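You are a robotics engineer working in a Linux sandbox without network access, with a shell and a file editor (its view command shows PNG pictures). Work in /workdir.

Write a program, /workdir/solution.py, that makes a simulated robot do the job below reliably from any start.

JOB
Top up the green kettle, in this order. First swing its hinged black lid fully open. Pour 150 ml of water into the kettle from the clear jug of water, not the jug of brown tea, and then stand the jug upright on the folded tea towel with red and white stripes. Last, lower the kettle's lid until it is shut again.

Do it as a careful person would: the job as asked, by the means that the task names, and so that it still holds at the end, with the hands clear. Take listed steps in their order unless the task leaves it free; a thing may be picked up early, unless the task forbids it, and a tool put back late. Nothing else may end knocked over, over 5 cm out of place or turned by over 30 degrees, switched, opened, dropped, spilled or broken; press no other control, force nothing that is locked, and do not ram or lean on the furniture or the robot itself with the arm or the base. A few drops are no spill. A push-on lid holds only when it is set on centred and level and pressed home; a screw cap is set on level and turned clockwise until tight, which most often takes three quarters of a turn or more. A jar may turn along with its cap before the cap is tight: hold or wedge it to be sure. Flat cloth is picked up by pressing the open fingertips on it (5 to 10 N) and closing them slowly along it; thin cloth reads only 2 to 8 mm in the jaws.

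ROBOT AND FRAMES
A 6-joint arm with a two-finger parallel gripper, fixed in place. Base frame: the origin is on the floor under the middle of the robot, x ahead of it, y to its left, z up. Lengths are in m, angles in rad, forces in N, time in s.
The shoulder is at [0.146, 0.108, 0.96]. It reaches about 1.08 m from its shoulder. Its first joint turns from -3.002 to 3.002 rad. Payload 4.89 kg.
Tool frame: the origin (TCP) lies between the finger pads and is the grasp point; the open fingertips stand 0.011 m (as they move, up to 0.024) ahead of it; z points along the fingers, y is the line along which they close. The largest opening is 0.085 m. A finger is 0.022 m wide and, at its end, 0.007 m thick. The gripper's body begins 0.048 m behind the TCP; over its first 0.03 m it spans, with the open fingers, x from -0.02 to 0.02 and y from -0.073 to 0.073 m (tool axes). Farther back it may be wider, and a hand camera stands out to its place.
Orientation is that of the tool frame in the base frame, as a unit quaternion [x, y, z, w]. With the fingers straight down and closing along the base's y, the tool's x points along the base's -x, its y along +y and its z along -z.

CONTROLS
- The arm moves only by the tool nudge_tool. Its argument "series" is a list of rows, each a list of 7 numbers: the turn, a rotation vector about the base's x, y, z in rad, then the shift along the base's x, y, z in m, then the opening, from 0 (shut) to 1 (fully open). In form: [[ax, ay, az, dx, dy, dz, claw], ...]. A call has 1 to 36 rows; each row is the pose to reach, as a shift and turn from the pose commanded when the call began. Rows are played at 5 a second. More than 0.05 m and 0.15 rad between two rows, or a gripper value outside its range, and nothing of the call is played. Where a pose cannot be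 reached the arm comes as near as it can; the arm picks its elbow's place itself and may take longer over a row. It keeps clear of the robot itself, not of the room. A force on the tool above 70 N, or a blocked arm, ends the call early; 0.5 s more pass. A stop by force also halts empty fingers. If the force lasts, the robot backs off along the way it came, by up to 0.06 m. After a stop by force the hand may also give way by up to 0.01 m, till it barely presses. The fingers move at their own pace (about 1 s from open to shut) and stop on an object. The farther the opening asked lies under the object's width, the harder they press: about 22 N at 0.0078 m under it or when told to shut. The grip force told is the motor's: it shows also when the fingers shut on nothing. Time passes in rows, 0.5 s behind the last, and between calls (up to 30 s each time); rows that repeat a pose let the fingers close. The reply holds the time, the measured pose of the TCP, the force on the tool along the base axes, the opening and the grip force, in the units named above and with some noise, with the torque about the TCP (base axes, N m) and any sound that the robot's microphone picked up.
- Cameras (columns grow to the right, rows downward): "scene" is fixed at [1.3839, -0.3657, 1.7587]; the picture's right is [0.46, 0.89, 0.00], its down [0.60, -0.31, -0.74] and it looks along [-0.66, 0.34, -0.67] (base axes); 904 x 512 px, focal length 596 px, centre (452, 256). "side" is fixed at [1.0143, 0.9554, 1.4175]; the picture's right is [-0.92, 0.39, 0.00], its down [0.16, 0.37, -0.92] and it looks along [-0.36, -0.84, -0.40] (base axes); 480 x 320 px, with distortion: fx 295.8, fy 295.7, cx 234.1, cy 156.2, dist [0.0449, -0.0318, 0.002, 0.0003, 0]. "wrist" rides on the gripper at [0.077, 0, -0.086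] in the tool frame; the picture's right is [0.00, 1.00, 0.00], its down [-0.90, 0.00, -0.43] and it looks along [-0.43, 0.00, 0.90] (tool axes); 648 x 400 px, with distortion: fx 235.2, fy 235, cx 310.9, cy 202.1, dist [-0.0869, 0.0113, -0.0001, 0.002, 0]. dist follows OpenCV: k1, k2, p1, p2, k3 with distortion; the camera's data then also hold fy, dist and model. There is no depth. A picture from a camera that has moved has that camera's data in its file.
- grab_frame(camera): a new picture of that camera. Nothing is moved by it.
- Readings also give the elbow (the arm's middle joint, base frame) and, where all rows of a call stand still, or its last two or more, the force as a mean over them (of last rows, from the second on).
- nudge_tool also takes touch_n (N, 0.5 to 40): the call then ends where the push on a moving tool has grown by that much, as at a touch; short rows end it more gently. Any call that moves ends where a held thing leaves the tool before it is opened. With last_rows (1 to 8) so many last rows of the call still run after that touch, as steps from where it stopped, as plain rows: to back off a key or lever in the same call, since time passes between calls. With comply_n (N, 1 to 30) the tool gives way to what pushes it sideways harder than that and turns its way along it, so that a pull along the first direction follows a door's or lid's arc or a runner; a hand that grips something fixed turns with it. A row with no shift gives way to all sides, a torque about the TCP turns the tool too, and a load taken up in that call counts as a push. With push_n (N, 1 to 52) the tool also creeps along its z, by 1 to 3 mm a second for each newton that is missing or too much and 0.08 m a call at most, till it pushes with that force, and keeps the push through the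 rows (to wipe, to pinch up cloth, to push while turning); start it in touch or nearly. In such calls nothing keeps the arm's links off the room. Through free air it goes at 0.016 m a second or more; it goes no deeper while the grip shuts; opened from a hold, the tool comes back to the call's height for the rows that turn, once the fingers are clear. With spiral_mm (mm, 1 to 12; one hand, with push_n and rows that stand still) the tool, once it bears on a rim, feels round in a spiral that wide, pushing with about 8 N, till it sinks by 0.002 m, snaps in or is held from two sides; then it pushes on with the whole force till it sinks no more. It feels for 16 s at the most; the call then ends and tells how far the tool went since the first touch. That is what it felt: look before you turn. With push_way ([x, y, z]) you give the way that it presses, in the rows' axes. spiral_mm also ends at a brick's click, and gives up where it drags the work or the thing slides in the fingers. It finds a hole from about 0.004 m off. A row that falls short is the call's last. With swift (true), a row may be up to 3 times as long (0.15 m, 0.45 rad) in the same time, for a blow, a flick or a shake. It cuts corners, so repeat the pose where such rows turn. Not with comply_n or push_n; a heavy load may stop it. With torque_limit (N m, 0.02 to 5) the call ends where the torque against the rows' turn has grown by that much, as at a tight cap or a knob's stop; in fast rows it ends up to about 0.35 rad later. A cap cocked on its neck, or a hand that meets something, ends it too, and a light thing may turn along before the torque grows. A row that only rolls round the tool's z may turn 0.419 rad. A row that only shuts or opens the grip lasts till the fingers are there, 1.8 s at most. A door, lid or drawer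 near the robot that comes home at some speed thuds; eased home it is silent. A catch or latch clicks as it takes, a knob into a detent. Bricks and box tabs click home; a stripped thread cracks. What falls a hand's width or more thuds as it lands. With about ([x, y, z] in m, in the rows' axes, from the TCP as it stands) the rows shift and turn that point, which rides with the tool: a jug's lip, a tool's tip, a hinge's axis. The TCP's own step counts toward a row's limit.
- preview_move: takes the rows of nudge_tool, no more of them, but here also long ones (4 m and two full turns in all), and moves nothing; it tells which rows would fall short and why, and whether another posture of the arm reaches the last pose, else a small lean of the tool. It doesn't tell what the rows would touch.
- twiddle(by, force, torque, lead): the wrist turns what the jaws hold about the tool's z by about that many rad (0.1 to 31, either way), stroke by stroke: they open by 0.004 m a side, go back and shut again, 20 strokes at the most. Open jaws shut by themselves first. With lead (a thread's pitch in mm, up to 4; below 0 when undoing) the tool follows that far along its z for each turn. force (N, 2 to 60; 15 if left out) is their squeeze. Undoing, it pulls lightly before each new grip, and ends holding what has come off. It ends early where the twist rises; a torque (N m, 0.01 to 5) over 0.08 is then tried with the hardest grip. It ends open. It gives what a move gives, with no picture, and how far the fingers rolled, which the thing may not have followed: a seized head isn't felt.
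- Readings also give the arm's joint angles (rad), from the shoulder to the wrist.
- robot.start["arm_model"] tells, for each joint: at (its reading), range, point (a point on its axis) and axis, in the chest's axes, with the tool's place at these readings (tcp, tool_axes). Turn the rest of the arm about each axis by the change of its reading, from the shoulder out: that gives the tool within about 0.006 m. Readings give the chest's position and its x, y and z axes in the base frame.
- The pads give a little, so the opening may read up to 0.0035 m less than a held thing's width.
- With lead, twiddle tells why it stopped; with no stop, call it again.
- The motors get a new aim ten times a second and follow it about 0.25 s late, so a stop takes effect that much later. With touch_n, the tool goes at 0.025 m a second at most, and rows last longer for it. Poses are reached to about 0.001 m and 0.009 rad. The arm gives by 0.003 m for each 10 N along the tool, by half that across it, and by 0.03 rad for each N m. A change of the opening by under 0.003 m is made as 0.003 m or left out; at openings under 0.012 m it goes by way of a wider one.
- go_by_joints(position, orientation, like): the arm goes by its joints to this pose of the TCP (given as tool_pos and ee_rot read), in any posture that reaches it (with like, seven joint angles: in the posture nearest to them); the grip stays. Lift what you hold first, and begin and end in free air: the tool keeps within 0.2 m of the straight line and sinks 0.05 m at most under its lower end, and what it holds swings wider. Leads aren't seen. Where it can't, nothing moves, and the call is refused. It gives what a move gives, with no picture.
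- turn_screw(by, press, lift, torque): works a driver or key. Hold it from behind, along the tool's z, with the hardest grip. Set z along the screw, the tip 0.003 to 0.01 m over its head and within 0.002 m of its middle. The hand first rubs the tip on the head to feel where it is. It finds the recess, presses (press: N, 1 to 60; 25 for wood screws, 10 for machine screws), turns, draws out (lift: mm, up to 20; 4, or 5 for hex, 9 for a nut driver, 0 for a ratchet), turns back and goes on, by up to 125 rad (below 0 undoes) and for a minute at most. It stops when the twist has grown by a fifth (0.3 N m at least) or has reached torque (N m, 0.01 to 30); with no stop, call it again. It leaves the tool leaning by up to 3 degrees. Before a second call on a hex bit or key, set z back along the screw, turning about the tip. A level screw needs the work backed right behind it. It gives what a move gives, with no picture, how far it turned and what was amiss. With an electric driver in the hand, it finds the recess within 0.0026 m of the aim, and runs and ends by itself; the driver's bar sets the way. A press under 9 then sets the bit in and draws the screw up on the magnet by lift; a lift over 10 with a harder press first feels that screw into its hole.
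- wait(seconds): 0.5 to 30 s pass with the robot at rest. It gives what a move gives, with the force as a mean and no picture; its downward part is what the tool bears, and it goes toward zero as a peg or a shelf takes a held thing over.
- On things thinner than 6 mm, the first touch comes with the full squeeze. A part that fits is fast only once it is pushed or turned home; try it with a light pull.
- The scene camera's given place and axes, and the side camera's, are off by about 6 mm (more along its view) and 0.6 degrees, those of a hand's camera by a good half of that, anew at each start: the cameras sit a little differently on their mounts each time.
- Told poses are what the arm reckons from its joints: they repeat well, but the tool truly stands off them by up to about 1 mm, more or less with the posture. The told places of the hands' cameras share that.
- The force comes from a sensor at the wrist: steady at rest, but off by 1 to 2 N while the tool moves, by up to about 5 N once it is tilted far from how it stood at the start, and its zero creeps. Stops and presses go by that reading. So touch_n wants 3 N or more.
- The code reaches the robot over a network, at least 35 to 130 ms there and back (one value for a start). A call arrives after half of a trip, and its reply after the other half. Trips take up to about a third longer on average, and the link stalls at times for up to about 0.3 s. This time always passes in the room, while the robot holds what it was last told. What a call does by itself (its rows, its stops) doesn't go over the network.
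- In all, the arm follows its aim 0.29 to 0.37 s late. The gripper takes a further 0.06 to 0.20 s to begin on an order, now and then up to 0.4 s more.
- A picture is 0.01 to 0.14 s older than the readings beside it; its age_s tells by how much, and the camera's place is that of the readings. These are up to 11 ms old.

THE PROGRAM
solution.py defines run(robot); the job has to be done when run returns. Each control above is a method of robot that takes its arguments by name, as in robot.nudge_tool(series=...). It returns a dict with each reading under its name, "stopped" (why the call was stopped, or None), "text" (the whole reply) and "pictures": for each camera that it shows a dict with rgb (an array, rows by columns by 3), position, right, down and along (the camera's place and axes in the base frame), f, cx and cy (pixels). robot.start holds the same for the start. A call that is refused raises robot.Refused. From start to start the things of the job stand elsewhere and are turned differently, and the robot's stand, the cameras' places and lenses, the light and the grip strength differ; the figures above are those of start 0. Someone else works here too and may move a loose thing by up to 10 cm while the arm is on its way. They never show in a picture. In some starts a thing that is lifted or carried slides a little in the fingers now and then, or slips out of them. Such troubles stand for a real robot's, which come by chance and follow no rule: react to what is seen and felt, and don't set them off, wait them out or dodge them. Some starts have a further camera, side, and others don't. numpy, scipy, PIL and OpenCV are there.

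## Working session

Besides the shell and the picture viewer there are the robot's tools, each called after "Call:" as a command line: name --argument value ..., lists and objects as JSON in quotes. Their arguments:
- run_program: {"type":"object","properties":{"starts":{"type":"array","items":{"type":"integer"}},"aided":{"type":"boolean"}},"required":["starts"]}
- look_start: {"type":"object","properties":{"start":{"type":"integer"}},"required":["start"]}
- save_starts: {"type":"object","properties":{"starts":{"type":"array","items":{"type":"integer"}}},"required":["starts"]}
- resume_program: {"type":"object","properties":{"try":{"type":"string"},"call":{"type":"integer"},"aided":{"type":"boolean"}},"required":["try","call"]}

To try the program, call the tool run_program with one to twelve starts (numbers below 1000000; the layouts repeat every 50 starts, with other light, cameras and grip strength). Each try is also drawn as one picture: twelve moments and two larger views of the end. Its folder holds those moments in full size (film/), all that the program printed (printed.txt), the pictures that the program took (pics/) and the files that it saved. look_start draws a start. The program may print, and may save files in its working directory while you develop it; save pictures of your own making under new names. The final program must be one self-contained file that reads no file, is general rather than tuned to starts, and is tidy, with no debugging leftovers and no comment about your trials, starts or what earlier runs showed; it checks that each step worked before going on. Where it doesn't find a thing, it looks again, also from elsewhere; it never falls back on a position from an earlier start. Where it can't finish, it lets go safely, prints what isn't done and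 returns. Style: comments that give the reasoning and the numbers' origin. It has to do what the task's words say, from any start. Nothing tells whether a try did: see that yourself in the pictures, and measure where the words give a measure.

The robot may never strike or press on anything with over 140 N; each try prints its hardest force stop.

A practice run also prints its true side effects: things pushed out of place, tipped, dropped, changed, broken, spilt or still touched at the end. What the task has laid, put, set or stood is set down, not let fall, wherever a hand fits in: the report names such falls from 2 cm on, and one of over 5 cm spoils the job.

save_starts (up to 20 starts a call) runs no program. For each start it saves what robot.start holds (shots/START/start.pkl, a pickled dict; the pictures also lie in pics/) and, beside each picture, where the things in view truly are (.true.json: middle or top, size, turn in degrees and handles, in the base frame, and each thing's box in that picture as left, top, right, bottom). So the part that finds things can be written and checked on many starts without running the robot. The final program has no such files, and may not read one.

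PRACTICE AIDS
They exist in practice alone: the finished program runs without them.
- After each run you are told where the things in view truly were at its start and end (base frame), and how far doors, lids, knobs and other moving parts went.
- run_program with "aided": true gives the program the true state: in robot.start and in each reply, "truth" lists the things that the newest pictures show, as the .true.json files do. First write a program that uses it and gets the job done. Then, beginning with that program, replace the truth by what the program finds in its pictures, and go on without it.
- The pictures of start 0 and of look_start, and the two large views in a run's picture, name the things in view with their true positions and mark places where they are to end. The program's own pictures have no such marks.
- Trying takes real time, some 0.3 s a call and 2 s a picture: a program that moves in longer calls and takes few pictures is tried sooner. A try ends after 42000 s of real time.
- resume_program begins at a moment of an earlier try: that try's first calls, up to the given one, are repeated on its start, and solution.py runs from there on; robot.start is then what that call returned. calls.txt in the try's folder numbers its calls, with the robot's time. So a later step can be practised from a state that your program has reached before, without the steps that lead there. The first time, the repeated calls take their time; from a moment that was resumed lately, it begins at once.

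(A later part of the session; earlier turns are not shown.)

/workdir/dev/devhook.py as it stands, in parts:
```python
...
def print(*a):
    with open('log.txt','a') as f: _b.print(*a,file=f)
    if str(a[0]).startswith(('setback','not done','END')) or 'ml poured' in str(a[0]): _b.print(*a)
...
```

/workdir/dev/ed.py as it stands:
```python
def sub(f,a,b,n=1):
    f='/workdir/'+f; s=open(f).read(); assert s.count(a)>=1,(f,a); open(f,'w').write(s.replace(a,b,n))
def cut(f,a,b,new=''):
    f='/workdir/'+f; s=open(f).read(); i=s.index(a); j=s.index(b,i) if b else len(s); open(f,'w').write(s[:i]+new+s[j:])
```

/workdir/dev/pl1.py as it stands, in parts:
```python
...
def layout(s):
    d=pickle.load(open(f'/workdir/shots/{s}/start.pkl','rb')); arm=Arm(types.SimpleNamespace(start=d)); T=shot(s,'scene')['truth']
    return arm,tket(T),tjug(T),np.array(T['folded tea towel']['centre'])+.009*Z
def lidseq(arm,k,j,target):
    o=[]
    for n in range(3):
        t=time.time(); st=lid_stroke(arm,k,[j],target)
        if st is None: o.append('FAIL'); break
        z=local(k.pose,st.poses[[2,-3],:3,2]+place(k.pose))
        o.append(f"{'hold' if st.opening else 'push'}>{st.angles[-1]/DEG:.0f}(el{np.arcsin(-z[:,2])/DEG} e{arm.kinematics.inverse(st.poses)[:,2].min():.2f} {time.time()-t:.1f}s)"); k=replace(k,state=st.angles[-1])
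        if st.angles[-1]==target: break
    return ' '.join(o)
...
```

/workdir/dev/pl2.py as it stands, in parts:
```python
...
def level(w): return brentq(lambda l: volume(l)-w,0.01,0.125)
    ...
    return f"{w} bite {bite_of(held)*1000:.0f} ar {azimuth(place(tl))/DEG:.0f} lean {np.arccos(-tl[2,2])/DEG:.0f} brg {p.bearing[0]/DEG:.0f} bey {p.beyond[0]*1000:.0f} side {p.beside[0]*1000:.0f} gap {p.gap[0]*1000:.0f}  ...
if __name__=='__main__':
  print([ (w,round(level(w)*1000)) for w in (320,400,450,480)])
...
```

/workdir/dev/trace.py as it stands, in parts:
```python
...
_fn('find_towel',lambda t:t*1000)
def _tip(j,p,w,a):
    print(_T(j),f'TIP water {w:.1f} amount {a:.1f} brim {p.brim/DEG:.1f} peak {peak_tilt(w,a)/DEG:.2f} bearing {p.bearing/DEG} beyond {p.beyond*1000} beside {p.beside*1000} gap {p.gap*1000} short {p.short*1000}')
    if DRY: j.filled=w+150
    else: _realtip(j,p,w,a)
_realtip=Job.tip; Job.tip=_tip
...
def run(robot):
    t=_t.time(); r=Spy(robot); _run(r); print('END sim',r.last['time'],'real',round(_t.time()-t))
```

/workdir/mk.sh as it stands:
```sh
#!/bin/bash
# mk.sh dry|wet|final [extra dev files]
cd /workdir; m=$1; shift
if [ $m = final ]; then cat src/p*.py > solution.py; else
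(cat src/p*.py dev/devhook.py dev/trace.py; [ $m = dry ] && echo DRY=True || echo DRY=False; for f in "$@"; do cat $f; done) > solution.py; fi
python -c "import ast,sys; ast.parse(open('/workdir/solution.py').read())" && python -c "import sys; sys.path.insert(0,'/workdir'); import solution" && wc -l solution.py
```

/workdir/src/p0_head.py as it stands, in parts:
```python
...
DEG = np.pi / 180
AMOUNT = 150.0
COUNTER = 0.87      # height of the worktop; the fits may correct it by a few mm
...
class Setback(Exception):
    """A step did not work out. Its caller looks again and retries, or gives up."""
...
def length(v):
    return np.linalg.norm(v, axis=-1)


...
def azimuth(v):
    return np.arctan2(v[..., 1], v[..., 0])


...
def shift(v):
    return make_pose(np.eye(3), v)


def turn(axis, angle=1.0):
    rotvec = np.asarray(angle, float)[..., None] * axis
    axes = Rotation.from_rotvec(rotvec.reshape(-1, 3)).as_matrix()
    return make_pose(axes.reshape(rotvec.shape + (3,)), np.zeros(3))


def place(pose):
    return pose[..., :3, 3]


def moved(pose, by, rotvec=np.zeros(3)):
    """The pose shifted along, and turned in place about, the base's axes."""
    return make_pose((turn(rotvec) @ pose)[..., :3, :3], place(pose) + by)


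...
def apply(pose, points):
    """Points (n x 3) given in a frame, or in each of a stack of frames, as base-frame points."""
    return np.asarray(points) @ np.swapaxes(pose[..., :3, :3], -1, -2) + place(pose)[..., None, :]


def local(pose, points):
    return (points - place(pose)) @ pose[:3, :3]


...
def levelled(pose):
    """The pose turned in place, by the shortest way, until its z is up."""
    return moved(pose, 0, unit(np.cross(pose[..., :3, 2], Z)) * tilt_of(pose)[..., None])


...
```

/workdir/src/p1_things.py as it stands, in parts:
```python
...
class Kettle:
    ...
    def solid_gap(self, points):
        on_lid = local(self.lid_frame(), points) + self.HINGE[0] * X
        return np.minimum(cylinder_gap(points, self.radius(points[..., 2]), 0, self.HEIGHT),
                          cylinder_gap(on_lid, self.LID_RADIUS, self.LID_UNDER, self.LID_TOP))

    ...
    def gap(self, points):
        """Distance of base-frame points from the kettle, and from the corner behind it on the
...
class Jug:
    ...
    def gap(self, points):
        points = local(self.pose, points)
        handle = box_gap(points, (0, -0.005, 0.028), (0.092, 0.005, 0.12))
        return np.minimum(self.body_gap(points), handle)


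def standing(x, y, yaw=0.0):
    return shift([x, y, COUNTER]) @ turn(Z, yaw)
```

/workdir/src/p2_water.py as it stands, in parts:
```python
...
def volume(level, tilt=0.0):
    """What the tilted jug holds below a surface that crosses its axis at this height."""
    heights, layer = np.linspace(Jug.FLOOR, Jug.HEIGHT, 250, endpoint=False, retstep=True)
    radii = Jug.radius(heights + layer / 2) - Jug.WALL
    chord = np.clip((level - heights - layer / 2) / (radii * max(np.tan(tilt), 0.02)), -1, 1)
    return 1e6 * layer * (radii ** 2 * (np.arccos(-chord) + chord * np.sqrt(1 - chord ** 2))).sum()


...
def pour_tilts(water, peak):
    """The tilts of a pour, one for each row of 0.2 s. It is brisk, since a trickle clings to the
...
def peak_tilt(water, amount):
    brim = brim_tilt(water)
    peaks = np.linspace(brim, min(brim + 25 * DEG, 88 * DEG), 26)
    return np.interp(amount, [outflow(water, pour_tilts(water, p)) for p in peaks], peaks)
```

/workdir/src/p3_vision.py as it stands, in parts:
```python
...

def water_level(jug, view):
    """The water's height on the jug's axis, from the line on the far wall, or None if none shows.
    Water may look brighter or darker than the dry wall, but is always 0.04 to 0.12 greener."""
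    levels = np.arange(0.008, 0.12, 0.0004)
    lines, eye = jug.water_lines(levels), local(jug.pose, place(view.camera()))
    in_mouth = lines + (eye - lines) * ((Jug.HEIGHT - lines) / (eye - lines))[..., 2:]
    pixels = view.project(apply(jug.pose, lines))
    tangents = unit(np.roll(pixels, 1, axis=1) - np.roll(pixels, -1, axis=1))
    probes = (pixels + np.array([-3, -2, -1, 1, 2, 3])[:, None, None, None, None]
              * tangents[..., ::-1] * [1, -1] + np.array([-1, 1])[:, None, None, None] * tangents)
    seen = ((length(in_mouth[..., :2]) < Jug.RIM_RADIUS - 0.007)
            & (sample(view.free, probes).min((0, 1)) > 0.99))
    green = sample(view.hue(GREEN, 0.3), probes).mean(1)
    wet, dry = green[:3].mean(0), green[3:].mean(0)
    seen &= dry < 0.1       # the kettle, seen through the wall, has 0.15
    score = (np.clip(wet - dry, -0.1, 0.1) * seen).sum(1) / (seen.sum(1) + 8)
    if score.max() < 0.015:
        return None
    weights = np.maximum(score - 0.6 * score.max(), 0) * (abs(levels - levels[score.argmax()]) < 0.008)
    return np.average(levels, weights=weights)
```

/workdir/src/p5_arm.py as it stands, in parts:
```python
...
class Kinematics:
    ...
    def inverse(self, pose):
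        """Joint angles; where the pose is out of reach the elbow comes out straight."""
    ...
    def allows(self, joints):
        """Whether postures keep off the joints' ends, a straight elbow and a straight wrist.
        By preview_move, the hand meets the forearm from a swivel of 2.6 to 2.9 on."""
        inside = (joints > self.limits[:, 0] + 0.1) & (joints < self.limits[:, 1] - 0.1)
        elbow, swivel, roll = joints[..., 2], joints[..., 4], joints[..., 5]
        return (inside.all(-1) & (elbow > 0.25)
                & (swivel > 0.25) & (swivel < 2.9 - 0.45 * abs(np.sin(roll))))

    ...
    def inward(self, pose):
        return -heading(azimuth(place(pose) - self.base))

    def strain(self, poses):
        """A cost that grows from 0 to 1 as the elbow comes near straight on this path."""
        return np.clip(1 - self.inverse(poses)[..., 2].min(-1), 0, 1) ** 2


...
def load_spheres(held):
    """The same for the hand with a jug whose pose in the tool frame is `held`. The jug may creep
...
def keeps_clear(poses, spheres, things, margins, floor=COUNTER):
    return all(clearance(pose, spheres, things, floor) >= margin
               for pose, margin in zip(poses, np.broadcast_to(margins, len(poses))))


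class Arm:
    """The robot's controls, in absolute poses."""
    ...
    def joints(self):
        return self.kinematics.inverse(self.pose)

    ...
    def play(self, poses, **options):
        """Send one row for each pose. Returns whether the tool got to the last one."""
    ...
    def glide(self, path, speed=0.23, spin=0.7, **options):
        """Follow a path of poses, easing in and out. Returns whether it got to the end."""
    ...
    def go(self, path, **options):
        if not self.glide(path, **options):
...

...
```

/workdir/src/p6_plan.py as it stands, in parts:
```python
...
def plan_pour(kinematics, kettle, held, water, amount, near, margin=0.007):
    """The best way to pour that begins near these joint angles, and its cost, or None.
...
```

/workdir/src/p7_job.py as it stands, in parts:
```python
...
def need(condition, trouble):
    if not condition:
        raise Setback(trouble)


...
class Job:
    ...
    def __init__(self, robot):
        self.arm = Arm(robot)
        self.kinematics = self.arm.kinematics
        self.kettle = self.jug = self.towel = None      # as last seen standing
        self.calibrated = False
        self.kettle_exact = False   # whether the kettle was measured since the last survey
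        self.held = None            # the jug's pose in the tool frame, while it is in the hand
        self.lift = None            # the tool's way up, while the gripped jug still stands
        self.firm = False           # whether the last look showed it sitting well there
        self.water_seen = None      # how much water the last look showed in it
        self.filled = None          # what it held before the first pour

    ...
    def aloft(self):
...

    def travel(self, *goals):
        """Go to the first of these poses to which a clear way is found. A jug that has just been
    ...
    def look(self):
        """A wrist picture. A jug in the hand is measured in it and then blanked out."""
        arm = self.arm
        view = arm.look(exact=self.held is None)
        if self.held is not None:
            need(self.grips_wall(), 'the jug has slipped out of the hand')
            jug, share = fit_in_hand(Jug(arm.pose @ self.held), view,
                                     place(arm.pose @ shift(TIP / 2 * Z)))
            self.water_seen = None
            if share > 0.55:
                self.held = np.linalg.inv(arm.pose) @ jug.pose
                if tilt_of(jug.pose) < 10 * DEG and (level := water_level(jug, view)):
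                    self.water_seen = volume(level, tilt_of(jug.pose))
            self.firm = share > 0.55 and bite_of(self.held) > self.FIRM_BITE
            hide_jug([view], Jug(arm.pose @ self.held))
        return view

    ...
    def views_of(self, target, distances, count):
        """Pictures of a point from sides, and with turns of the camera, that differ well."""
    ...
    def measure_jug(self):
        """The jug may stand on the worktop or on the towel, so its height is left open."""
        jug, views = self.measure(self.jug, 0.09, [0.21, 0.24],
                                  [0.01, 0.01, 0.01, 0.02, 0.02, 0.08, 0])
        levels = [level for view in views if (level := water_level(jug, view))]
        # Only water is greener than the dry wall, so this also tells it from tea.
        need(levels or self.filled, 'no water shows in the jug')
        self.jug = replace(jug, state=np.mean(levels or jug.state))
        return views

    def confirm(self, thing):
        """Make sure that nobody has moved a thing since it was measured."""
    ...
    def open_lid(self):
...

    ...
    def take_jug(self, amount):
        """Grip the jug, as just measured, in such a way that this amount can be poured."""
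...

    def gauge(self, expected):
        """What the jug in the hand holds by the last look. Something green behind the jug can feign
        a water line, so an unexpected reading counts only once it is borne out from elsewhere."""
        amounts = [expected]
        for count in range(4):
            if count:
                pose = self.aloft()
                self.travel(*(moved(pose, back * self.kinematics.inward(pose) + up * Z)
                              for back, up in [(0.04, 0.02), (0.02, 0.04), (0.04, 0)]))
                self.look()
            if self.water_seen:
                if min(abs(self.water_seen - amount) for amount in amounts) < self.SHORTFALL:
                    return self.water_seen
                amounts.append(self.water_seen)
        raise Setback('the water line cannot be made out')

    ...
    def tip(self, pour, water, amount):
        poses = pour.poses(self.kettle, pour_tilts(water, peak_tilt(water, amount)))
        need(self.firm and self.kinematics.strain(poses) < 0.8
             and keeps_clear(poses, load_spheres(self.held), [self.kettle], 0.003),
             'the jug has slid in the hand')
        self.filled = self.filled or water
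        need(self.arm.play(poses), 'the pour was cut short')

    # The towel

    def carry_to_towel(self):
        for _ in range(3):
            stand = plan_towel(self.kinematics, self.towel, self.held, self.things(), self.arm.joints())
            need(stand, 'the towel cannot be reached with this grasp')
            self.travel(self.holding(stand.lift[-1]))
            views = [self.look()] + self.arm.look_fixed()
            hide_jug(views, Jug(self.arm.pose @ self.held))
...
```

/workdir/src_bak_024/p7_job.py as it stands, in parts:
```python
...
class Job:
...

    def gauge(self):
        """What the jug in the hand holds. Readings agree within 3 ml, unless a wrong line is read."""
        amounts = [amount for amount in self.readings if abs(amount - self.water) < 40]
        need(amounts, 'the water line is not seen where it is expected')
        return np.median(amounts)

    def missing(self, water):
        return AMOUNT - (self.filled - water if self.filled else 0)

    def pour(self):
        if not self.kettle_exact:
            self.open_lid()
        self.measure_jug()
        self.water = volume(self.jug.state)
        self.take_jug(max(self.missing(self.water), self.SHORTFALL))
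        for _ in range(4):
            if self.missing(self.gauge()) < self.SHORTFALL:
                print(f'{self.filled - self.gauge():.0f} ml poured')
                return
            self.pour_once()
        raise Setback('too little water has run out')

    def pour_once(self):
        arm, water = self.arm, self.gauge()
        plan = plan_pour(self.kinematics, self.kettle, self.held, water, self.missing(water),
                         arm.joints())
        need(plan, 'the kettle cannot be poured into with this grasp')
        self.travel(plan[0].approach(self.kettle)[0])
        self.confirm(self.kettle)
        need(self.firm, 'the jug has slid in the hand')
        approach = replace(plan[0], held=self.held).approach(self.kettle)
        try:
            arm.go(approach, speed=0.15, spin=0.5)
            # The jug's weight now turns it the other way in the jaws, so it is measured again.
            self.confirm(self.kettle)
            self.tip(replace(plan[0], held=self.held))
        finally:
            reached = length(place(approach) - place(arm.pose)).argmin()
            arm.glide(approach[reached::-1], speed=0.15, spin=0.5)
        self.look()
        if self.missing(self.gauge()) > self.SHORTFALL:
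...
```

View /workdir/v/a.png

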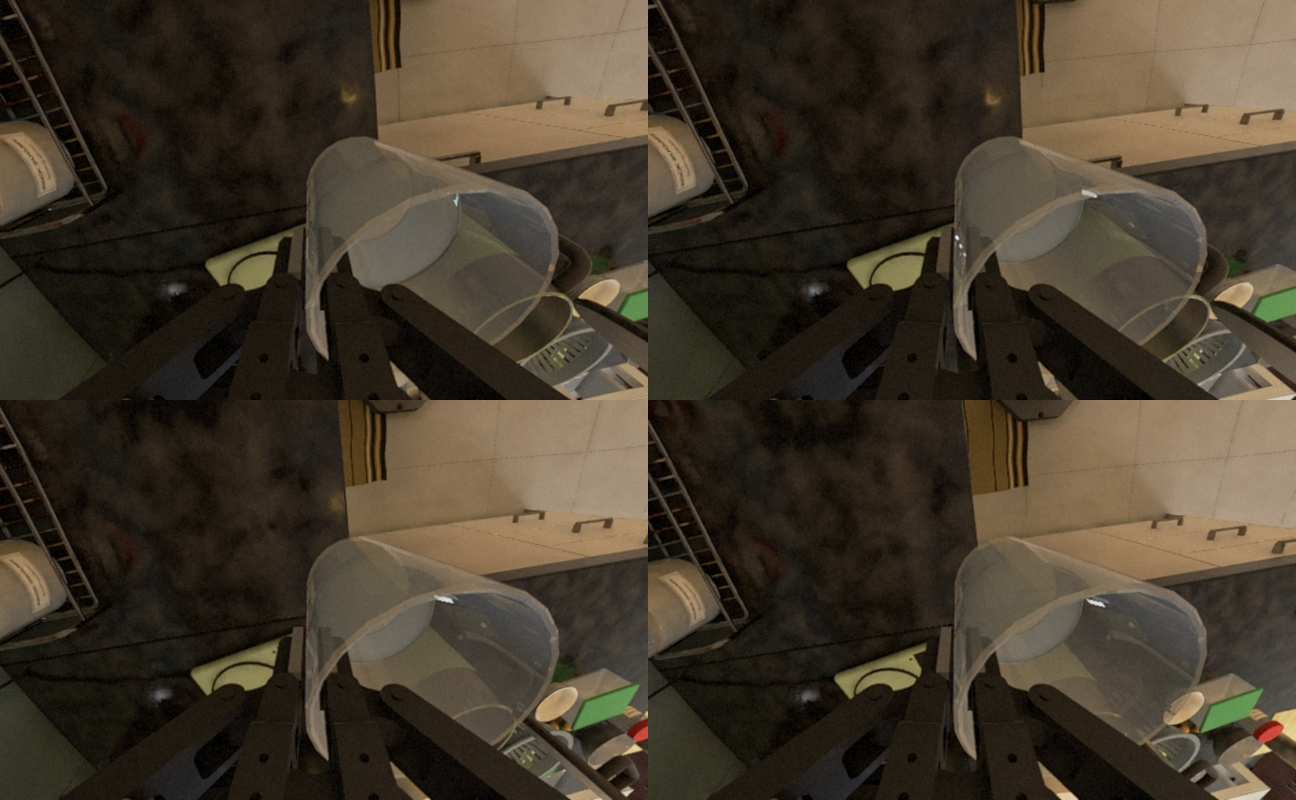

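```bash
cd /workdir/dev && cat > e1.py <<'E'
from ed import *
f='src/p3_vision.py'
sub(f,'def water_level(jug, view):','def water_level(jug, view, expected=None):')
sub(f,'''    levels = np.arange(0.008, 0.12, 0.0004)
''','''    levels = np.array([level for level in np.arange(0.008, 0.12, 0.0004)
                       if expected is None or abs(volume(level) - expected) < 50])
''')
f='src/p7_job.py'
sub(f,'''        self.water_seen = None      # how much water the last look showed in it
''','''        self.water = None           # what the jug is taken to hold
        self.water_seen = None      # what the last look showed it to hold, in the hand
''')
sub(f,'(level := water_level(jug, view)):\n                    self.water_seen','(level := water_level(jug, view, self.water)):\n                    self.water_seen')
sub(f,'''        self.jug = replace(jug, state=np.mean(levels or jug.state))
''','''        # Something green behind the dry wall can feign a line, but only above the real one.
        self.jug = replace(jug, state=min(levels, default=jug.state))
        self.water = volume(self.jug.state)
''')
cut(f,'    def gauge(self, expected):','    # The towel','''    def gauge(self):
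        """Take what the jug holds from the last look. An unexpected reading may be of something
        green behind the jug, so it counts only once it is borne out from elsewhere."""
        amounts = [self.water]
        for count in range(4):
            if count:
                pose = self.aloft()
                self.travel(*(moved(pose, back * self.kinematics.inward(pose) + up * Z)
                              for back, up in [(0.05, 0.04), (0.02, 0.05), (0.05, 0)]))
                self.look()
            if self.water_seen:
                if min(abs(self.water_seen - amount) for amount in amounts) < self.SHORTFALL:
                    self.water = self.water_seen
                    return
                amounts.append(self.water_seen)
        raise Setback('the water line cannot be made out')

    def missing(self):
        return AMOUNT - (self.filled - self.water if self.filled else 0)

    def pour(self):
        if not self.kettle_exact:
            self.open_lid()
        self.measure_jug()
        self.take_jug(max(self.missing(), self.SHORTFALL))
        self.gauge()        # seen from the same place before and after, errors of the view cancel
        for _ in range(3):
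            if self.missing() > self.SHORTFALL:
                self.pour_once()
                self.look()
                self.gauge()
        need(self.missing() <= self.SHORTFALL, 'too little water has run out')
        print(f'{self.filled - self.water:.0f} ml poured')

    def pour_once(self):
        # Too little can be topped up, but too much cannot be taken back, so the aim is a bit low.
        arm, amount = self.arm, 0.99 * self.missing()
        plan = plan_pour(self.kinematics, self.kettle, self.held, self.water, amount, arm.joints())
        need(plan, 'the kettle cannot be poured into with this grasp')
        self.travel(plan[0].approach(self.kettle)[0])
        self.confirm(self.kettle)
        need(self.firm, 'the jug has slid in the hand')
        approach = replace(plan[0], held=self.held).approach(self.kettle)
        try:
            arm.go(approach, speed=0.15, spin=0.5)
            # The jug's weight now turns it the other way in the jaws, so it is measured again.
            self.confirm(self.kettle)
            self.tip(replace(plan[0], held=self.held), amount)
        finally:
            reached = length(place(approach) - place(arm.pose)).argmin()
            arm.glide(approach[reached::-1], speed=0.15, spin=0.5)

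    def tip(self, pour, amount):
        poses = pour.poses(self.kettle, pour_tilts(self.water, peak_tilt(self.water, amount)))
        need(self.firm and self.kinematics.strain(poses) < 0.8
             and keeps_clear(poses, load_spheres(self.held), [self.kettle], 0.003),
             'the jug has slid in the hand')
        self.filled, self.water = self.filled or self.water, self.water - amount
        need(self.arm.play(poses), 'the pour was cut short')

''')
f='dev/trace.py'
sub(f,'''def _tip(j,p,w,a):
''','''def _tip(j,p,a):
    w=j.water
''')
sub(f,"_realtip(j,p,w,a)","_realtip(j,p,a)")
E
python e1.py; cd ..; ./mk.sh wet; cd dev; cat > pl5.py <<'E'
from pl1 import *
for s in range(20):
    arm,k,j,tw=layout(s); b=arm.kinematics.base
    print(s,'base',b,'k',place(k.pose)[:2],f'{azimuth(k.pose[:3,0])/DEG:.0f}','j',place(j.pose)[:2],f'{azimuth(j.pose[:3,0])/DEG:.0f}','t',tw[:2],f'r {length((place(k.pose)-b)[:2]):.2f} {length((place(j.pose)-b)[:2]):.2f} {length((tw-b)[:2]):.2f} kj {length(place(k.pose-j.pose)):.2f}')
E
python pl5.py
```

```text
1655 solution.py
0 base [0.06 0.   0.96] k [ 0.8  -0.38] 129 j [0.86 0.21] -38 t [0.81 0.42] r 0.83 0.83 0.87 kj 0.59
1 base [0.06 0.   0.96] k [ 0.68 -0.24] -21 j [0.72 0.03] 13 t [0.73 0.26] r 0.66 0.67 0.72 kj 0.27
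2 base [0.06 0.   0.96] k [ 0.88 -0.03] -179 j [0.88 0.15] 19 t [0.89 0.36] r 0.82 0.83 0.91 kj 0.18
3 base [0.06 0.   0.96] k [ 0.73 -0.21] -101 j [0.81 0.16] -90 t [0.76 0.55] r 0.70 0.77 0.89 kj 0.37
4 base [ 0.06 -0.    0.96] k [ 0.76 -0.17] 150 j [0.74 0.09] -154 t [0.81 0.45] r 0.72 0.69 0.87 kj 0.27
5 base [0.06 0.   0.96] k [ 0.71 -0.14] -22 j [0.81 0.07] 59 t [0.82 0.49] r 0.67 0.75 0.90 kj 0.23
6 base [ 0.06 -0.    0.96] k [ 0.74 -0.26] -94 j [0.73 0.07] -97 t [0.78 0.44] r 0.73 0.67 0.84 kj 0.33
7 base [ 0.06 -0.    0.96] k [ 0.66 -0.28] 39 j [ 0.66 -0.07] 99 t [0.85 0.3 ] r 0.66 0.60 0.85 kj 0.21
8 base [ 0.06 -0.    0.96] k [ 0.73 -0.13] -1 j [0.77 0.02] 140 t [0.73 0.28] r 0.68 0.72 0.73 kj 0.16
9 base [ 0.06 -0.    0.96] k [ 0.68 -0.3 ] -83 j [0.81 0.22] -167 t [0.76 0.47] r 0.69 0.78 0.85 kj 0.54
10 base [0.06 0.   0.96] k [ 0.77 -0.26] 82 j [0.69 0.02] -78 t [0.76 0.21] r 0.75 0.63 0.73 kj 0.29
11 base [0.06 0.   0.96] k [ 0.74 -0.3 ] -72 j [ 0.81 -0.02] -164 t [0.77 0.53] r 0.74 0.75 0.88 kj 0.29
12 base [0.06 0.   0.96] k [ 0.64 -0.31] 8 j [ 0.73 -0.02] -60 t [0.78 0.31] r 0.66 0.67 0.79 kj 0.30
13 base [0.06 0.   0.96] k [ 0.71 -0.33] -172 j [0.68 0.09] 87 t [0.71 0.32] r 0.73 0.63 0.73 kj 0.42
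14 base [0.06 0.   0.96] k [ 0.77 -0.26] -91 j [ 0.82 -0.1 ] 138 t [0.74 0.28] r 0.75 0.77 0.74 kj 0.16
15 base [0.06 0.   0.96] k [ 0.78 -0.27] 162 j [ 0.77 -0.07] 77 t [0.75 0.36] r 0.77 0.72 0.78 kj 0.20
16 base [0.06 0.   0.96] k [ 0.66 -0.11] 74 j [0.65 0.14] 72 t [0.88 0.26] r 0.61 0.60 0.86 kj 0.25
17 base [0.06 0.   0.96] k [ 0.7  -0.09] 179 j [0.71 0.14] 80 t [0.76 0.47] r 0.64 0.66 0.84 kj 0.22
18 base [ 0.06 -0.    0.96] k [ 0.81 -0.17] -95 j [0.71 0.08] 15 t [0.81 0.41] r 0.77 0.65 0.85 kj 0.27
19 base [ 0.06 -0.    0.96] k [ 0.75 -0.34] 76 j [0.82 0.04] -8 t [0.79 0.28] r 0.77 0.76 0.78 kj 0.38
```

```bash
cd /workdir/dev && cat > mc.py <<'E'
import os; os.environ['OMP_NUM_THREADS']=os.environ['OPENBLAS_NUM_THREADS']='1'
from pl2 import *
d=pickle.load(open('/workdir/shots/3/start.pkl','rb'))
class Ref(Exception): pass
def rand(seed):
    r=np.random.default_rng(seed)
    while 1:
        k=np.array([r.uniform(.63,.89),r.uniform(-.4,-.02)]); j=np.array([r.uniform(.64,.89),r.uniform(-.12,.24)]); t=np.array([r.uniform(.7,.9),r.uniform(.2,.56)])
        if j[1]-k[1]>.1 and length(j-k)>.155 and length(t-j)>.19 and t[1]>j[1] and length(t-[.06,0])<.93 and length(k-[.06,0])<.86:
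            K=Kettle(standing(*k,r.uniform(-np.pi,np.pi))); J=Jug(standing(*j,r.uniform(-np.pi,np.pi)),level(r.uniform(315,470)))
            if K.solid_gap(local(K.pose,apply(J.pose,Jug.HANDLE))).min()>.025 and J.gap(apply(K.pose,Kettle.HANDLE)).min()>.03: return K,J,np.r_[t,.887]
def sim(seed,verbose=False):
    W=types.SimpleNamespace(); W.k,W.j,W.t=rand(seed); log=[]; desc=f'k {place(W.k.pose)[:2]} {azimuth(W.k.pose[:3,0])/DEG:.0f} j {place(W.j.pose)[:2]} {azimuth(W.j.pose[:3,0])/DEG:.0f} {volume(W.j.state):.0f} t {W.t[:2]}'
    rng=np.random.default_rng(seed); W.rows=0; W.laden=0
    class A(Arm):
        def play(s,poses,**o):
            s.pose=np.asarray(poses)[-1]; s.reading={**s.reading,'stopped':'touch' if o.get('touch_n')==4 else None}; W.rows+=len(poses)
            if job.held is not None: W.laden+=len(poses)*.2+.5
            if o.get('touch_n')==4:
                p=s.pose@job.held; z=W.t[2] if length((place(p)-W.t)[:2])<.06 else COUNTER; s.pose=moved(s.pose,(z-p[2,3])*Z); W.j=replace(W.j,pose=levelled(s.pose@job.held),state=level(job.water))
            if not s.kinematics.allows(s.kinematics.inverse(np.asarray(poses))).all() and o.get('touch_n')!=4: log.append('LIMIT:'+sys._getframe(2).f_code.co_name+'/'+sys._getframe(3).f_code.co_name)
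            s.heard='click'; return True
        def measured(s): return getattr(s,'pose',None) if hasattr(s,'pose') else Arm.measured(s)
        def width(s): return .006
        def look_fixed(s): return []
    class J(Job):
        def look(s):
            if s.held is not None:
                s.held=s.held@shift([0,0,.1])@turn(rng.normal(size=3)*.4*DEG)@shift([0,0,-.1-rng.uniform(0,.002)]); s.firm=True; s.water_seen=s.water
            return types.SimpleNamespace(told=s.arm.pose@s.arm.camera,mask=lambda p:0)
        def locate(s,v): s.kettle,s.jug,s.towel=W.k,W.j,W.t; return True
        def measure(s,th,h,ds,play):
            v=s.views_of(place(th.pose)+h*Z,ds,2 if s.calibrated else 3); s.calibrated=True; return (W.k if isinstance(th,Kettle) else W.j),v
        def confirm(s,th): s.look()
        def make_stroke(s,st): Job.make_stroke(s,st); W.k=s.kettle; log.append(('h' if st.opening else 'p')+f'{st.angles[-1]/DEG:.0f}')
        def tip(s,p,a): log.append(f'pour({p.bearing[0]/DEG:.0f},{p.beyond[0]*1e3:.0f},{p.beside[0]*1e3:.0f},{p.gap[0]*1e3:.0f})'); Job.tip(s,p,a)
    S.Arm=A; S.water_level=lambda j,v,e=None:j.state; S.find_towel=lambda v:W.t; S.print=lambda m:m.startswith(('setb','not')) and log.append('['+m+']')
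    job=J(types.SimpleNamespace(start=d,Refused=Ref)); S.Job=lambda r:job; t=time.time()
    try: S.run(None)
    except Exception as e:
        import traceback; log.append('CRASH '+traceback.format_exc()[-400:])
    print(seed,desc,' '.join(log),f'laden {W.laden:.0f} cpu {time.time()-t:.0f}',flush=True)
if __name__=='__main__':
    for s in (range(*map(int,sys.argv[1].split(':'))) if ':' in sys.argv[1] else map(int,sys.argv[1:])): sim(s)
E
timeout 300 python mc.py 0:3; nohup python mc.py 3:200 > mc0.txt 2>&1 &
```

```text
0 k [ 0.71 -0.24] 42 j [ 0.65 -0.08] -42 470 t [0.83 0.43] h97 pour(110,6,0,14) h-2 laden 29 cpu 2
1 k [ 0.68 -0.3 ] 166 j [ 0.83 -0.02] 81 399 t [0.8  0.55] h97 pour(245,6,0,14) h-2 laden 29 cpu 6
2 k [ 0.7  -0.29] -112 j [ 0.84 -0.09] -160 358 t [0.82 0.46] h97 pour(160,6,0,24) h-2 laden 33 cpu 4
```

Call:
run_program --starts '[51,53,56,57,60,62,63,65,66,100]'

```text
start 51: the program ran to its end; ended at 253 s after 131 calls; force stops 0; side effects: none; picture: runs/026_start51/film.png
truly, at the start (base frame, m): kettle lid middle [0.675, -0.239, 1.071], turned to -0.0 degrees (shut 0.0, open 95.0); water jug middle [0.745, 0.03, 0.935], turned 13.0 degrees; kettle middle [0.7, -0.248, 0.967], turned -21.0 degrees; folded tea towel middle [0.734, 0.257, 0.878], turned -14.0 degrees
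truly, at the end (base frame, m): kettle lid middle [0.675, -0.239, 1.071], turned to -0.0 degrees (shut 0.0, open 95.0); water jug middle [0.744, 0.271, 0.952], turned 59.0 degrees; kettle middle [0.7, -0.249, 0.967], turned -20.0 degrees; folded tea towel middle [0.734, 0.257, 0.878], turned -14.0 degrees
truly, parts that move: kettle lid turns from 0 (shut) to 95 (open) degrees: -0 at the start, -0 to 95 on the way, -0 at the end; kettle hundred degree key slides from 0 (shut) to 3 (open) mm: -0 at the start, -0 to -0 on the way, -0 at the end; kettle eighty five degree key slides from 0 (shut) to 3 (open) mm: -0 at the start, -0 to -0 on the way, -0 at the end; kettle forty five degree key slides from 0 (shut) to 3 (open) mm: -0 at the start, -0 to -0 on the way, -0 at the end
151 ml poured
END sim 253.2 real 1255

start 53: the program ran to its end; ended at 203 s after 103 calls; force stops 0; side effects: none; picture: runs/026_start53/film.png
truly, at the start (base frame, m): kettle lid middle [0.73, -0.209, 1.071], turned to -0.0 degrees (shut 0.0, open 95.0); water jug middle [0.813, 0.135, 0.935], turned -90.0 degrees; kettle middle [0.725, -0.236, 0.967], turned -101.0 degrees; folded tea towel middle [0.759, 0.546, 0.878], turned 39.0 degrees
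truly, at the end (base frame, m): kettle lid middle [0.73, -0.211, 1.071], turned to -0.0 degrees (shut 0.0, open 95.0); water jug middle [0.757, 0.518, 0.952], turned -86.0 degrees; kettle middle [0.725, -0.238, 0.967], turned -101.0 degrees; folded tea towel middle [0.759, 0.546, 0.878], turned 39.0 degrees
truly, parts that move: kettle lid turns from 0 (shut) to 95 (open) degrees: -0 at the start, -0 to 95 on the way, -0 at the end; kettle hundred degree key slides from 0 (shut) to 3 (open) mm: -0 at the start, -0 to -0 on the way, -0 at the end; kettle eighty five degree key slides from 0 (shut) to 3 (open) mm: -0 at the start, -0 to -0 on the way, -0 at the end; kettle forty five degree key slides from 0 (shut) to 3 (open) mm: -0 at the start, -0 to -0 on the way, -0 at the end; peninsula top drawer slides from 0 (shut) to 450 (open) mm: 0 at the start, 0 to 0 on the way, 0 at the end
153 ml poured
END sim 202.6 real 985

start 56: the program ran to its end; ended at 188 s after 101 calls; force stops 0; side effects: none; picture: runs/026_start56/film.png
truly, at the start (base frame, m): kettle lid middle [0.739, -0.26, 1.071], turned to -0.0 degrees (shut 0.0, open 95.0); water jug middle [0.725, 0.052, 0.935], turned -97.0 degrees; kettle middle [0.737, -0.287, 0.967], turned -94.0 degrees; folded tea towel middle [0.778, 0.439, 0.878], turned -114.0 degrees
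truly, at the end (base frame, m): kettle lid middle [0.739, -0.261, 1.071], turned to -0.0 degrees (shut 0.0, open 95.0); water jug middle [0.758, 0.443, 0.952], turned 160.0 degrees; kettle middle [0.737, -0.288, 0.967], turned -94.0 degrees; folded tea towel middle [0.778, 0.439, 0.878], turned -114.0 degrees
truly, parts that move: kettle lid turns from 0 (shut) to 95 (open) degrees: -0 at the start, -0 to 95 on the way, -0 at the end; kettle hundred degree key slides from 0 (shut) to 3 (open) mm: -0 at the start, -0 to -0 on the way, -0 at the end; kettle eighty five degree key slides from 0 (shut) to 3 (open) mm: -0 at the start, -0 to -0 on the way, -0 at the end; kettle forty five degree key slides from 0 (shut) to 3 (open) mm: -0 at the start, -0 to -0 on the way, -0 at the end; peninsula top drawer slides from 0 (shut) to 450 (open) mm: 0 at the start, 0 to 0 on the way, 0 at the end
146 ml poured
END sim 187.7 real 1395

start 57: the program ran to its end; ended at 199 s after 102 calls; force stops 0; side effects: none; picture: runs/026_start57/film.png
truly, at the start (base frame, m): kettle lid middle [0.66, -0.276, 1.071], turned to -0.0 degrees (shut 0.0, open 95.0); water jug middle [0.654, -0.045, 0.935], turned 99.0 degrees; kettle middle [0.681, -0.259, 0.967], turned 39.0 degrees; folded tea towel middle [0.854, 0.3, 0.878], turned -160.0 degrees
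truly, at the end (base frame, m): kettle lid middle [0.66, -0.275, 1.071], turned to -0.0 degrees (shut 0.0, open 95.0); water jug middle [0.837, 0.311, 0.952], turned 132.0 degrees; kettle middle [0.681, -0.258, 0.967], turned 40.0 degrees; folded tea towel middle [0.854, 0.3, 0.878], turned -160.0 degrees
truly, parts that move: kettle lid turns from 0 (shut) to 95 (open) degrees: -0 at the start, -0 to 95 on the way, -0 at the end; kettle hundred degree key slides from 0 (shut) to 3 (open) mm: -0 at the start, -0 to -0 on the way, -0 at the end; kettle eighty five degree key slides from 0 (shut) to 3 (open) mm: -0 at the start, -0 to -0 on the way, -0 at the end; kettle forty five degree key slides from 0 (shut) to 3 (open) mm: -0 at the start, -0 to -0 on the way, -0 at the end
144 ml poured
END sim 199.2 real 1066

start 60: the program ran to its end; ended at 193 s after 105 calls; force stops 0; side effects: none; picture: runs/026_start60/film.png
truly, at the start (base frame, m): kettle lid middle [0.767, -0.264, 1.071], turned to -0.0 degrees (shut 0.0, open 95.0); water jug middle [0.695, -0.002, 0.935], turned -78.0 degrees; kettle middle [0.771, -0.237, 0.967], turned 82.0 degrees; folded tea towel middle [0.762, 0.214, 0.878], turned -48.0 degrees
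truly, at the end (base frame, m): kettle lid middle [0.767, -0.264, 1.071], turned to -0.0 degrees (shut 0.0, open 95.0); water jug middle [0.748, 0.208, 0.952], turned -166.0 degrees; kettle middle [0.77, -0.237, 0.967], turned 82.0 degrees; folded tea towel middle [0.762, 0.214, 0.878], turned -47.0 degrees
truly, parts that move: kettle lid turns from 0 (shut) to 95 (open) degrees: -0 at the start, -0 to 95 on the way, -0 at the end; kettle hundred degree key slides from 0 (shut) to 3 (open) mm: -0 at the start, -0 to -0 on the way, -0 at the end; kettle eighty five degree key slides from 0 (shut) to 3 (open) mm: -0 at the start, -0 to -0 on the way, -0 at the end; kettle forty five degree key slides from 0 (shut) to 3 (open) mm: -0 at the start, -0 to -0 on the way, -0 at the end; peninsula top drawer slides from 0 (shut) to 450 (open) mm: 0 at the start, 0 to 0 on the way, 0 at the end
148 ml poured
END sim 192.7 real 1321

start 62: the program ran to its end; ended at 241 s after 131 calls; force stops 0; side effects: none; picture: runs/026_start62/film.png
truly, at the start (base frame, m): kettle lid middle [0.644, -0.313, 1.071], turned to -0.0 degrees (shut 0.0, open 95.0); water jug middle [0.739, -0.042, 0.935], turned -60.0 degrees; kettle middle [0.671, -0.309, 0.967], turned 8.0 degrees; folded tea towel middle [0.784, 0.31, 0.878], turned 51.0 degrees
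truly, at the end (base frame, m): kettle lid middle [0.644, -0.314, 1.071], turned to -0.0 degrees (shut 0.0, open 95.0); water jug middle [0.792, 0.29, 0.952], turned -58.0 degrees; kettle middle [0.671, -0.309, 0.967], turned 10.0 degrees; folded tea towel middle [0.784, 0.31, 0.878], turned 51.0 degrees
truly, parts that move: kettle lid turns from 0 (shut) to 95 (open) degrees: -0 at the start, -0 to 95 on the way, -0 at the end; kettle hundred degree key slides from 0 (shut) to 3 (open) mm: -0 at the start, -0 to -0 on the way, -0 at the end; kettle eighty five degree key slides from 0 (shut) to 3 (open) mm: -0 at the start, -0 to -0 on the way, -0 at the end; kettle forty five degree key slides from 0 (shut) to 3 (open) mm: -0 at the start, -0 to -0 on the way, -0 at the end; peninsula top drawer slides from 0 (shut) to 450 (open) mm: 0 at the start, 0 to 0 on the way, 0 at the end
149 ml poured
END sim 241.2 real 1201

start 63: the program ran to its end; ended at 192 s after 102 calls; force stops 0; side effects: none; picture: runs/026_start63/film.png
truly, at the start (base frame, m): kettle lid middle [0.708, -0.332, 1.071], turned to -0.0 degrees (shut 0.0, open 95.0); water jug middle [0.686, 0.109, 0.935], turned 87.0 degrees; kettle middle [0.681, -0.336, 0.967], turned -172.0 degrees; folded tea towel middle [0.714, 0.323, 0.878], turned -71.0 degrees
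truly, at the end (base frame, m): kettle lid middle [0.707, -0.333, 1.071], turned to -0.0 degrees (shut 0.0, open 95.0); water jug middle [0.724, 0.338, 0.952], turned 60.0 degrees; kettle middle [0.68, -0.337, 0.967], turned -172.0 degrees; folded tea towel middle [0.714, 0.323, 0.878], turned -71.0 degrees
truly, parts that move: kettle lid turns from 0 (shut) to 95 (open) degrees: -0 at the start, -0 to 95 on the way, -0 at the end; kettle hundred degree key slides from 0 (shut) to 3 (open) mm: -0 at the start, -0 to -0 on the way, -0 at the end; kettle eighty five degree key slides from 0 (shut) to 3 (open) mm: -0 at the start, -0 to -0 on the way, -0 at the end; kettle forty five degree key slides from 0 (shut) to 3 (open) mm: -0 at the start, -0 to -0 on the way, -0 at the end
142 ml poured
END sim 192.3 real 1682

start 65: the program ran to its end; ended at 202 s after 103 calls; force stops 0; side effects: none; picture: runs/026_start65/film.png
truly, at the start (base frame, m): kettle lid middle [0.778, -0.27, 1.071], turned to -0.0 degrees (shut 0.0, open 95.0); water jug middle [0.777, -0.046, 0.935], turned 77.0 degrees; kettle middle [0.752, -0.261, 0.967], turned 162.0 degrees; folded tea towel middle [0.751, 0.357, 0.878], turned 76.0 degrees
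truly, at the end (base frame, m): kettle lid middle [0.778, -0.27, 1.071], turned to -0.0 degrees (shut 0.0, open 95.0); water jug middle [0.75, 0.369, 0.952], turned 106.0 degrees; kettle middle [0.752, -0.261, 0.967], turned 161.0 degrees; folded tea towel middle [0.751, 0.357, 0.878], turned 76.0 degrees
truly, parts that move: kettle lid turns from 0 (shut) to 95 (open) degrees: -0 at the start, -0 to 95 on the way, -0 at the end; kettle hundred degree key slides from 0 (shut) to 3 (open) mm: -0 at the start, -0 to -0 on the way, -0 at the end; kettle eighty five degree key slides from 0 (shut) to 3 (open) mm: -0 at the start, -0 to -0 on the way, -0 at the end; kettle forty five degree key slides from 0 (shut) to 3 (open) mm: -0 at the start, -0 to -0 on the way, -0 at the end; peninsula top drawer slides from 0 (shut) to 450 (open) mm: 0 at the start, 0 to 0 on the way, 0 at the end
153 ml poured
END sim 201.7 real 1134

start 66: the program ran to its end; ended at 210 s after 103 calls; force stops 0; side effects: none; picture: runs/026_start66/film.png
truly, at the start (base frame, m): kettle lid middle [0.656, -0.115, 1.071], turned to -0.0 degrees (shut 0.0, open 95.0); water jug middle [0.654, 0.157, 0.935], turned 72.0 degrees; kettle middle [0.663, -0.089, 0.967], turned 74.0 degrees; folded tea towel middle [0.878, 0.263, 0.878], turned 71.0 degrees
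truly, at the end (base frame, m): kettle lid middle [0.657, -0.113, 1.071], turned to -0.0 degrees (shut 0.0, open 95.0); water jug middle [0.87, 0.278, 0.952], turned 122.0 degrees; kettle middle [0.664, -0.087, 0.967], turned 76.0 degrees; folded tea towel middle [0.878, 0.263, 0.878], turned 71.0 degrees
truly, parts that move: kettle lid turns from 0 (shut) to 95 (open) degrees: -0 at the start, -0 to 95 on the way, -0 at the end; peninsula top drawer slides from 0 (shut) to 450 (open) mm: 0 at the start, 0 to 0 on the way, 0 at the end
145 ml poured
END sim 209.8 real 993

start 100: the program ran to its end; ended at 197 s after 102 calls; force stops 0; side effects: none; picture: runs/026_start100/film.png
truly, at the start (base frame, m): kettle lid middle [0.805, -0.376, 1.071], turned to -0.0 degrees (shut 0.0, open 95.0); water jug middle [0.88, 0.2, 0.935], turned -38.0 degrees; kettle middle [0.787, -0.355, 0.967], turned 129.0 degrees; folded tea towel middle [0.814, 0.425, 0.878], turned 149.0 degrees
truly, at the end (base frame, m): kettle lid middle [0.804, -0.375, 1.071], turned to 0.0 degrees (shut 0.0, open 95.0); water jug middle [0.815, 0.407, 0.952], turned -80.0 degrees; kettle middle [0.787, -0.354, 0.967], turned 129.0 degrees; folded tea towel middle [0.814, 0.425, 0.878], turned 149.0 degrees
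truly, parts that move: kettle lid turns from 0 (shut) to 95 (open) degrees: -0 at the start, -0 to 95 on the way, 0 at the end; kettle hundred degree key slides from 0 (shut) to 3 (open) mm: -0 at the start, -0 to -0 on the way, -0 at the end; kettle eighty five degree key slides from 0 (shut) to 3 (open) mm: -0 at the start, -0 to -0 on the way, -0 at the end; kettle forty five degree key slides from 0 (shut) to 3 (open) mm: -0 at the start, -0 to -0 on the way, -0 at the end; peninsula top drawer slides from 0 (shut) to 450 (open) mm: 0 at the start, 0 to 0 on the way, 0 at the end
146 ml poured
END sim 197.2 real 1151
```

```bash
cd /workdir/dev && wc -l mc0.txt && grep -E "\[(setb|not)|LIMIT|CRASH" mc0.txt | cut -c1-420
```

```text
197 mc0.txt
22 k [ 0.73 -0.32] 127 j [0.66 0.12] 121 323 t [0.79 0.56] h97 LIMIT:go/pour_once pour(220,6,0,24) LIMIT:pour_once/pour [setback: no clear way was found for the arm] [setback: no clear way was found for the arm] [setback: no clear way was found for the arm] [setback: no clear way was found for the arm] [setback: no clear way was found for the arm] [setback: no clear way was found for the arm] [not done: standing the 
24 k [ 0.72 -0.25] 135 j [0.78 0.06] -149 430 t [0.81 0.41] h97 [setback: no clear way was found for the arm] [setback: no clear way was found for the arm] [setback: no clear way was found for the arm] [setback: no clear way was found for the arm] [setback: no clear way was found for the arm] [not done: pouring 150 ml, standing the jug on the towel, shutting the lid] laden 0 cpu 28
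33 k [ 0.75 -0.18] 92 j [ 0.87 -0.03] 16 346 t [0.82 0.33] h97 [setback: no clear way was found for the arm] [setback: no clear way was found for the arm] [setback: no clear way was found for the arm] [setback: no clear way was found for the arm] [setback: no clear way was found for the arm] [not done: pouring 150 ml, standing the jug on the towel, shutting the lid] laden 0 cpu 11
47 k [ 0.83 -0.04] 18 j [0.88 0.14] -75 381 t [0.85 0.45] h60 p97 [setback: no clear way was found for the arm] [setback: no clear way was found for the arm] [setback: no clear way was found for the arm] [setback: no clear way was found for the arm] [setback: no clear way was found for the arm] [not done: pouring 150 ml, standing the jug on the towel, shutting the lid] laden 0 cpu 8
51 k [ 0.65 -0.26] 22 j [ 0.66 -0.06] -56 401 t [0.8  0.33] h97 pour(115,6,0,14) [setback: no clear way was found for the arm] [setback: no clear way was found for the arm] [setback: no clear way was found for the arm] [setback: no clear way was found for the arm] [setback: no clear way was found for the arm] [not done: shutting the lid] laden 29 cpu 7
63 k [ 0.68 -0.26] 101 j [ 0.72 -0.  ] -42 374 t [0.8  0.23] h97 pour(170,6,0,24) [setback: no clear way was found for the arm] h-2 laden 43 cpu 11
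72 k [ 0.78 -0.38] 66 j [0.71 0.22] -17 394 t [0.88 0.33] h97 pour(165,6,8,24) LIMIT:pour_once/pour h-2 laden 31 cpu 5
88 k [ 0.67 -0.28] 40 j [ 0.69 -0.1 ] -104 448 t [0.77 0.44] h97 [setback: the jug cannot be taken in a way that serves] [setback: the jug cannot be taken in a way that serves] [setback: the jug cannot be taken in a way that serves] [setback: the jug cannot be taken in a way that serves] [setback: the jug cannot be taken in a way that serves] [not done: pouring 150 ml, standing the jug on the towel, shutting the lid]
90 k [ 0.63 -0.35] -81 j [0.85 0.06] 120 325 t [0.83 0.45] h97 pour(190,6,0,24) [setback: no clear way was found for the arm] [setback: no clear way was found for the arm] [setback: no clear way was found for the arm] [setback: no clear way was found for the arm] [setback: no clear way was found for the arm] [not done: shutting the lid] laden 32 cpu 7
99 k [ 0.7  -0.19] -69 j [0.76 0.1 ] -39 357 t [0.89 0.29] h97 pour(215,6,0,14) [setback: no clear way was found for the arm] [setback: no clear way was found for the arm] [setback: no clear way was found for the arm] [setback: no clear way was found for the arm] [setback: no clear way was found for the arm] [not done: shutting the lid] laden 32 cpu 7
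101 k [ 0.88 -0.26] 133 j [0.84 0.09] -49 466 t [0.76 0.53] h97 [setback: no clear way was found for the arm] [setback: no clear way was found for the arm] [setback: no clear way was found for the arm] [setback: no clear way was found for the arm] [setback: no clear way was found for the arm] [not done: pouring 150 ml, standing the jug on the towel, shutting the lid] laden 0 cpu 24
112 k [ 0.85 -0.3 ] 168 j [0.72 0.14] 106 468 t [0.71 0.5 ] h97 pour(235,6,0,14) LIMIT:tip/pour_once LIMIT:go/lower LIMIT:let_go/lower LIMIT:let_go/lower h-2 laden 27 cpu 5
117 k [ 0.81 -0.25] -179 j [0.69 0.08] 137 455 t [0.87 0.31] h97 pour(95,-6,0,14) LIMIT:pour_once/pour [setback: no clear way was found for the arm] [setback: no clear way was found for the arm] [setback: no clear way was found for the arm] [setback: no clear way was found for the arm] [setback: no clear way was found for the arm] [setback: no clear way was found for the arm] [not done: standing the jug on the towel,
120 k [ 0.77 -0.26] -56 j [0.88 0.11] -110 402 t [0.71 0.37] h60 [setback: no clear way was found for the arm] p97 pour(215,6,0,14) p60 h-2 laden 29 cpu 3
122 k [ 0.84 -0.33] 98 j [ 0.73 -0.04] -153 456 t [0.86 0.38] h97 pour(65,6,0,14) LIMIT:go/lower h-2 laden 30 cpu 5
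143 k [ 0.73 -0.36] -67 j [ 0.75 -0.07] 89 428 t [0.77 0.48] h60 [setback: no clear way was found for the arm] [setback: no clear way was found for the arm] [setback: no clear way was found for the arm] [setback: no clear way was found for the arm] [setback: no clear way was found for the arm] [not done: opening the kettle's lid, pouring 150 ml, standing the jug on the towel, shutting the lid] laden 0 cpu 3
150 k [ 0.87 -0.12] 171 j [0.73 0.17] 68 406 t [0.8  0.41] h97 LIMIT:go/pour_once pour(100,6,8,14) LIMIT:tip/pour_once LIMIT:pour_once/pour h-2 laden 34 cpu 8
154 k [ 0.85 -0.23] 149 j [0.64 0.19] 4 413 t [0.85 0.28] h97 pour(235,6,0,14) LIMIT:pour_once/pour h-2 laden 26 cpu 6
160 k [ 0.77 -0.18] -53 j [0.73 0.11] -177 389 t [0.83 0.33] h60 [setback: no clear way was found for the arm] [setback: no clear way was found for the arm] [setback: no clear way was found for the arm] [setback: no clear way was found for the arm] [setback: no clear way was found for the arm] [not done: opening the kettle's lid, pouring 150 ml, standing the jug on the towel, shutting the lid] laden 0 cpu 2
167 k [ 0.77 -0.36] -66 j [ 0.77 -0.03] -42 450 t [0.79 0.29] h60 [setback: no clear way was found for the arm] [setback: no clear way was found for the arm] [setback: no clear way was found for the arm] [setback: no clear way was found for the arm] [setback: no clear way was found for the arm] [not done: opening the kettle's lid, pouring 150 ml, standing the jug on the towel, shutting the lid] laden 0 cpu 3
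174 k [ 0.88 -0.06] -159 j [0.85 0.13] 10 380 t [0.7  0.53] h97 pour(105,6,-8,14) LIMIT:pour_once/pour [setback: no clear way was found for the arm] h-2 laden 44 cpu 7
182 k [ 0.67 -0.28] 26 j [ 0.76 -0.01] -90 418 t [0.86 0.3 ] h97 pour(110,6,0,14) [setback: no clear way was found for the arm] [setback: no clear way was found for the arm] [setback: no clear way was found for the arm] [setback: no clear way was found for the arm] [setback: no clear way was found for the arm] [not done: shutting the lid] laden 28 cpu 8
189 k [ 0.68 -0.38] 76 j [0.7  0.02] -53 324 t [0.88 0.37] h97 pour(165,6,0,24) LIMIT:go/lower h-2 laden 34 cpu 7
190 k [ 0.77 -0.37] 41 j [0.89 0.12] -137 430 t [0.82 0.52] h97 pour(115,6,0,14) [setback: no clear way was found for the arm] [setback: no clear way was found for the arm] [setback: no clear way was found for the arm] [setback: no clear way was found for the arm] [setback: no clear way was found for the arm] [not done: shutting the lid] laden 30 cpu 7
191 k [ 0.88 -0.1 ] -75 j [0.67 0.02] 96 335 t [0.82 0.45] h60 [setback: no clear way was found for the arm] p97 pour(195,6,0,24) p60 h-2 laden 29 cpu 6
```

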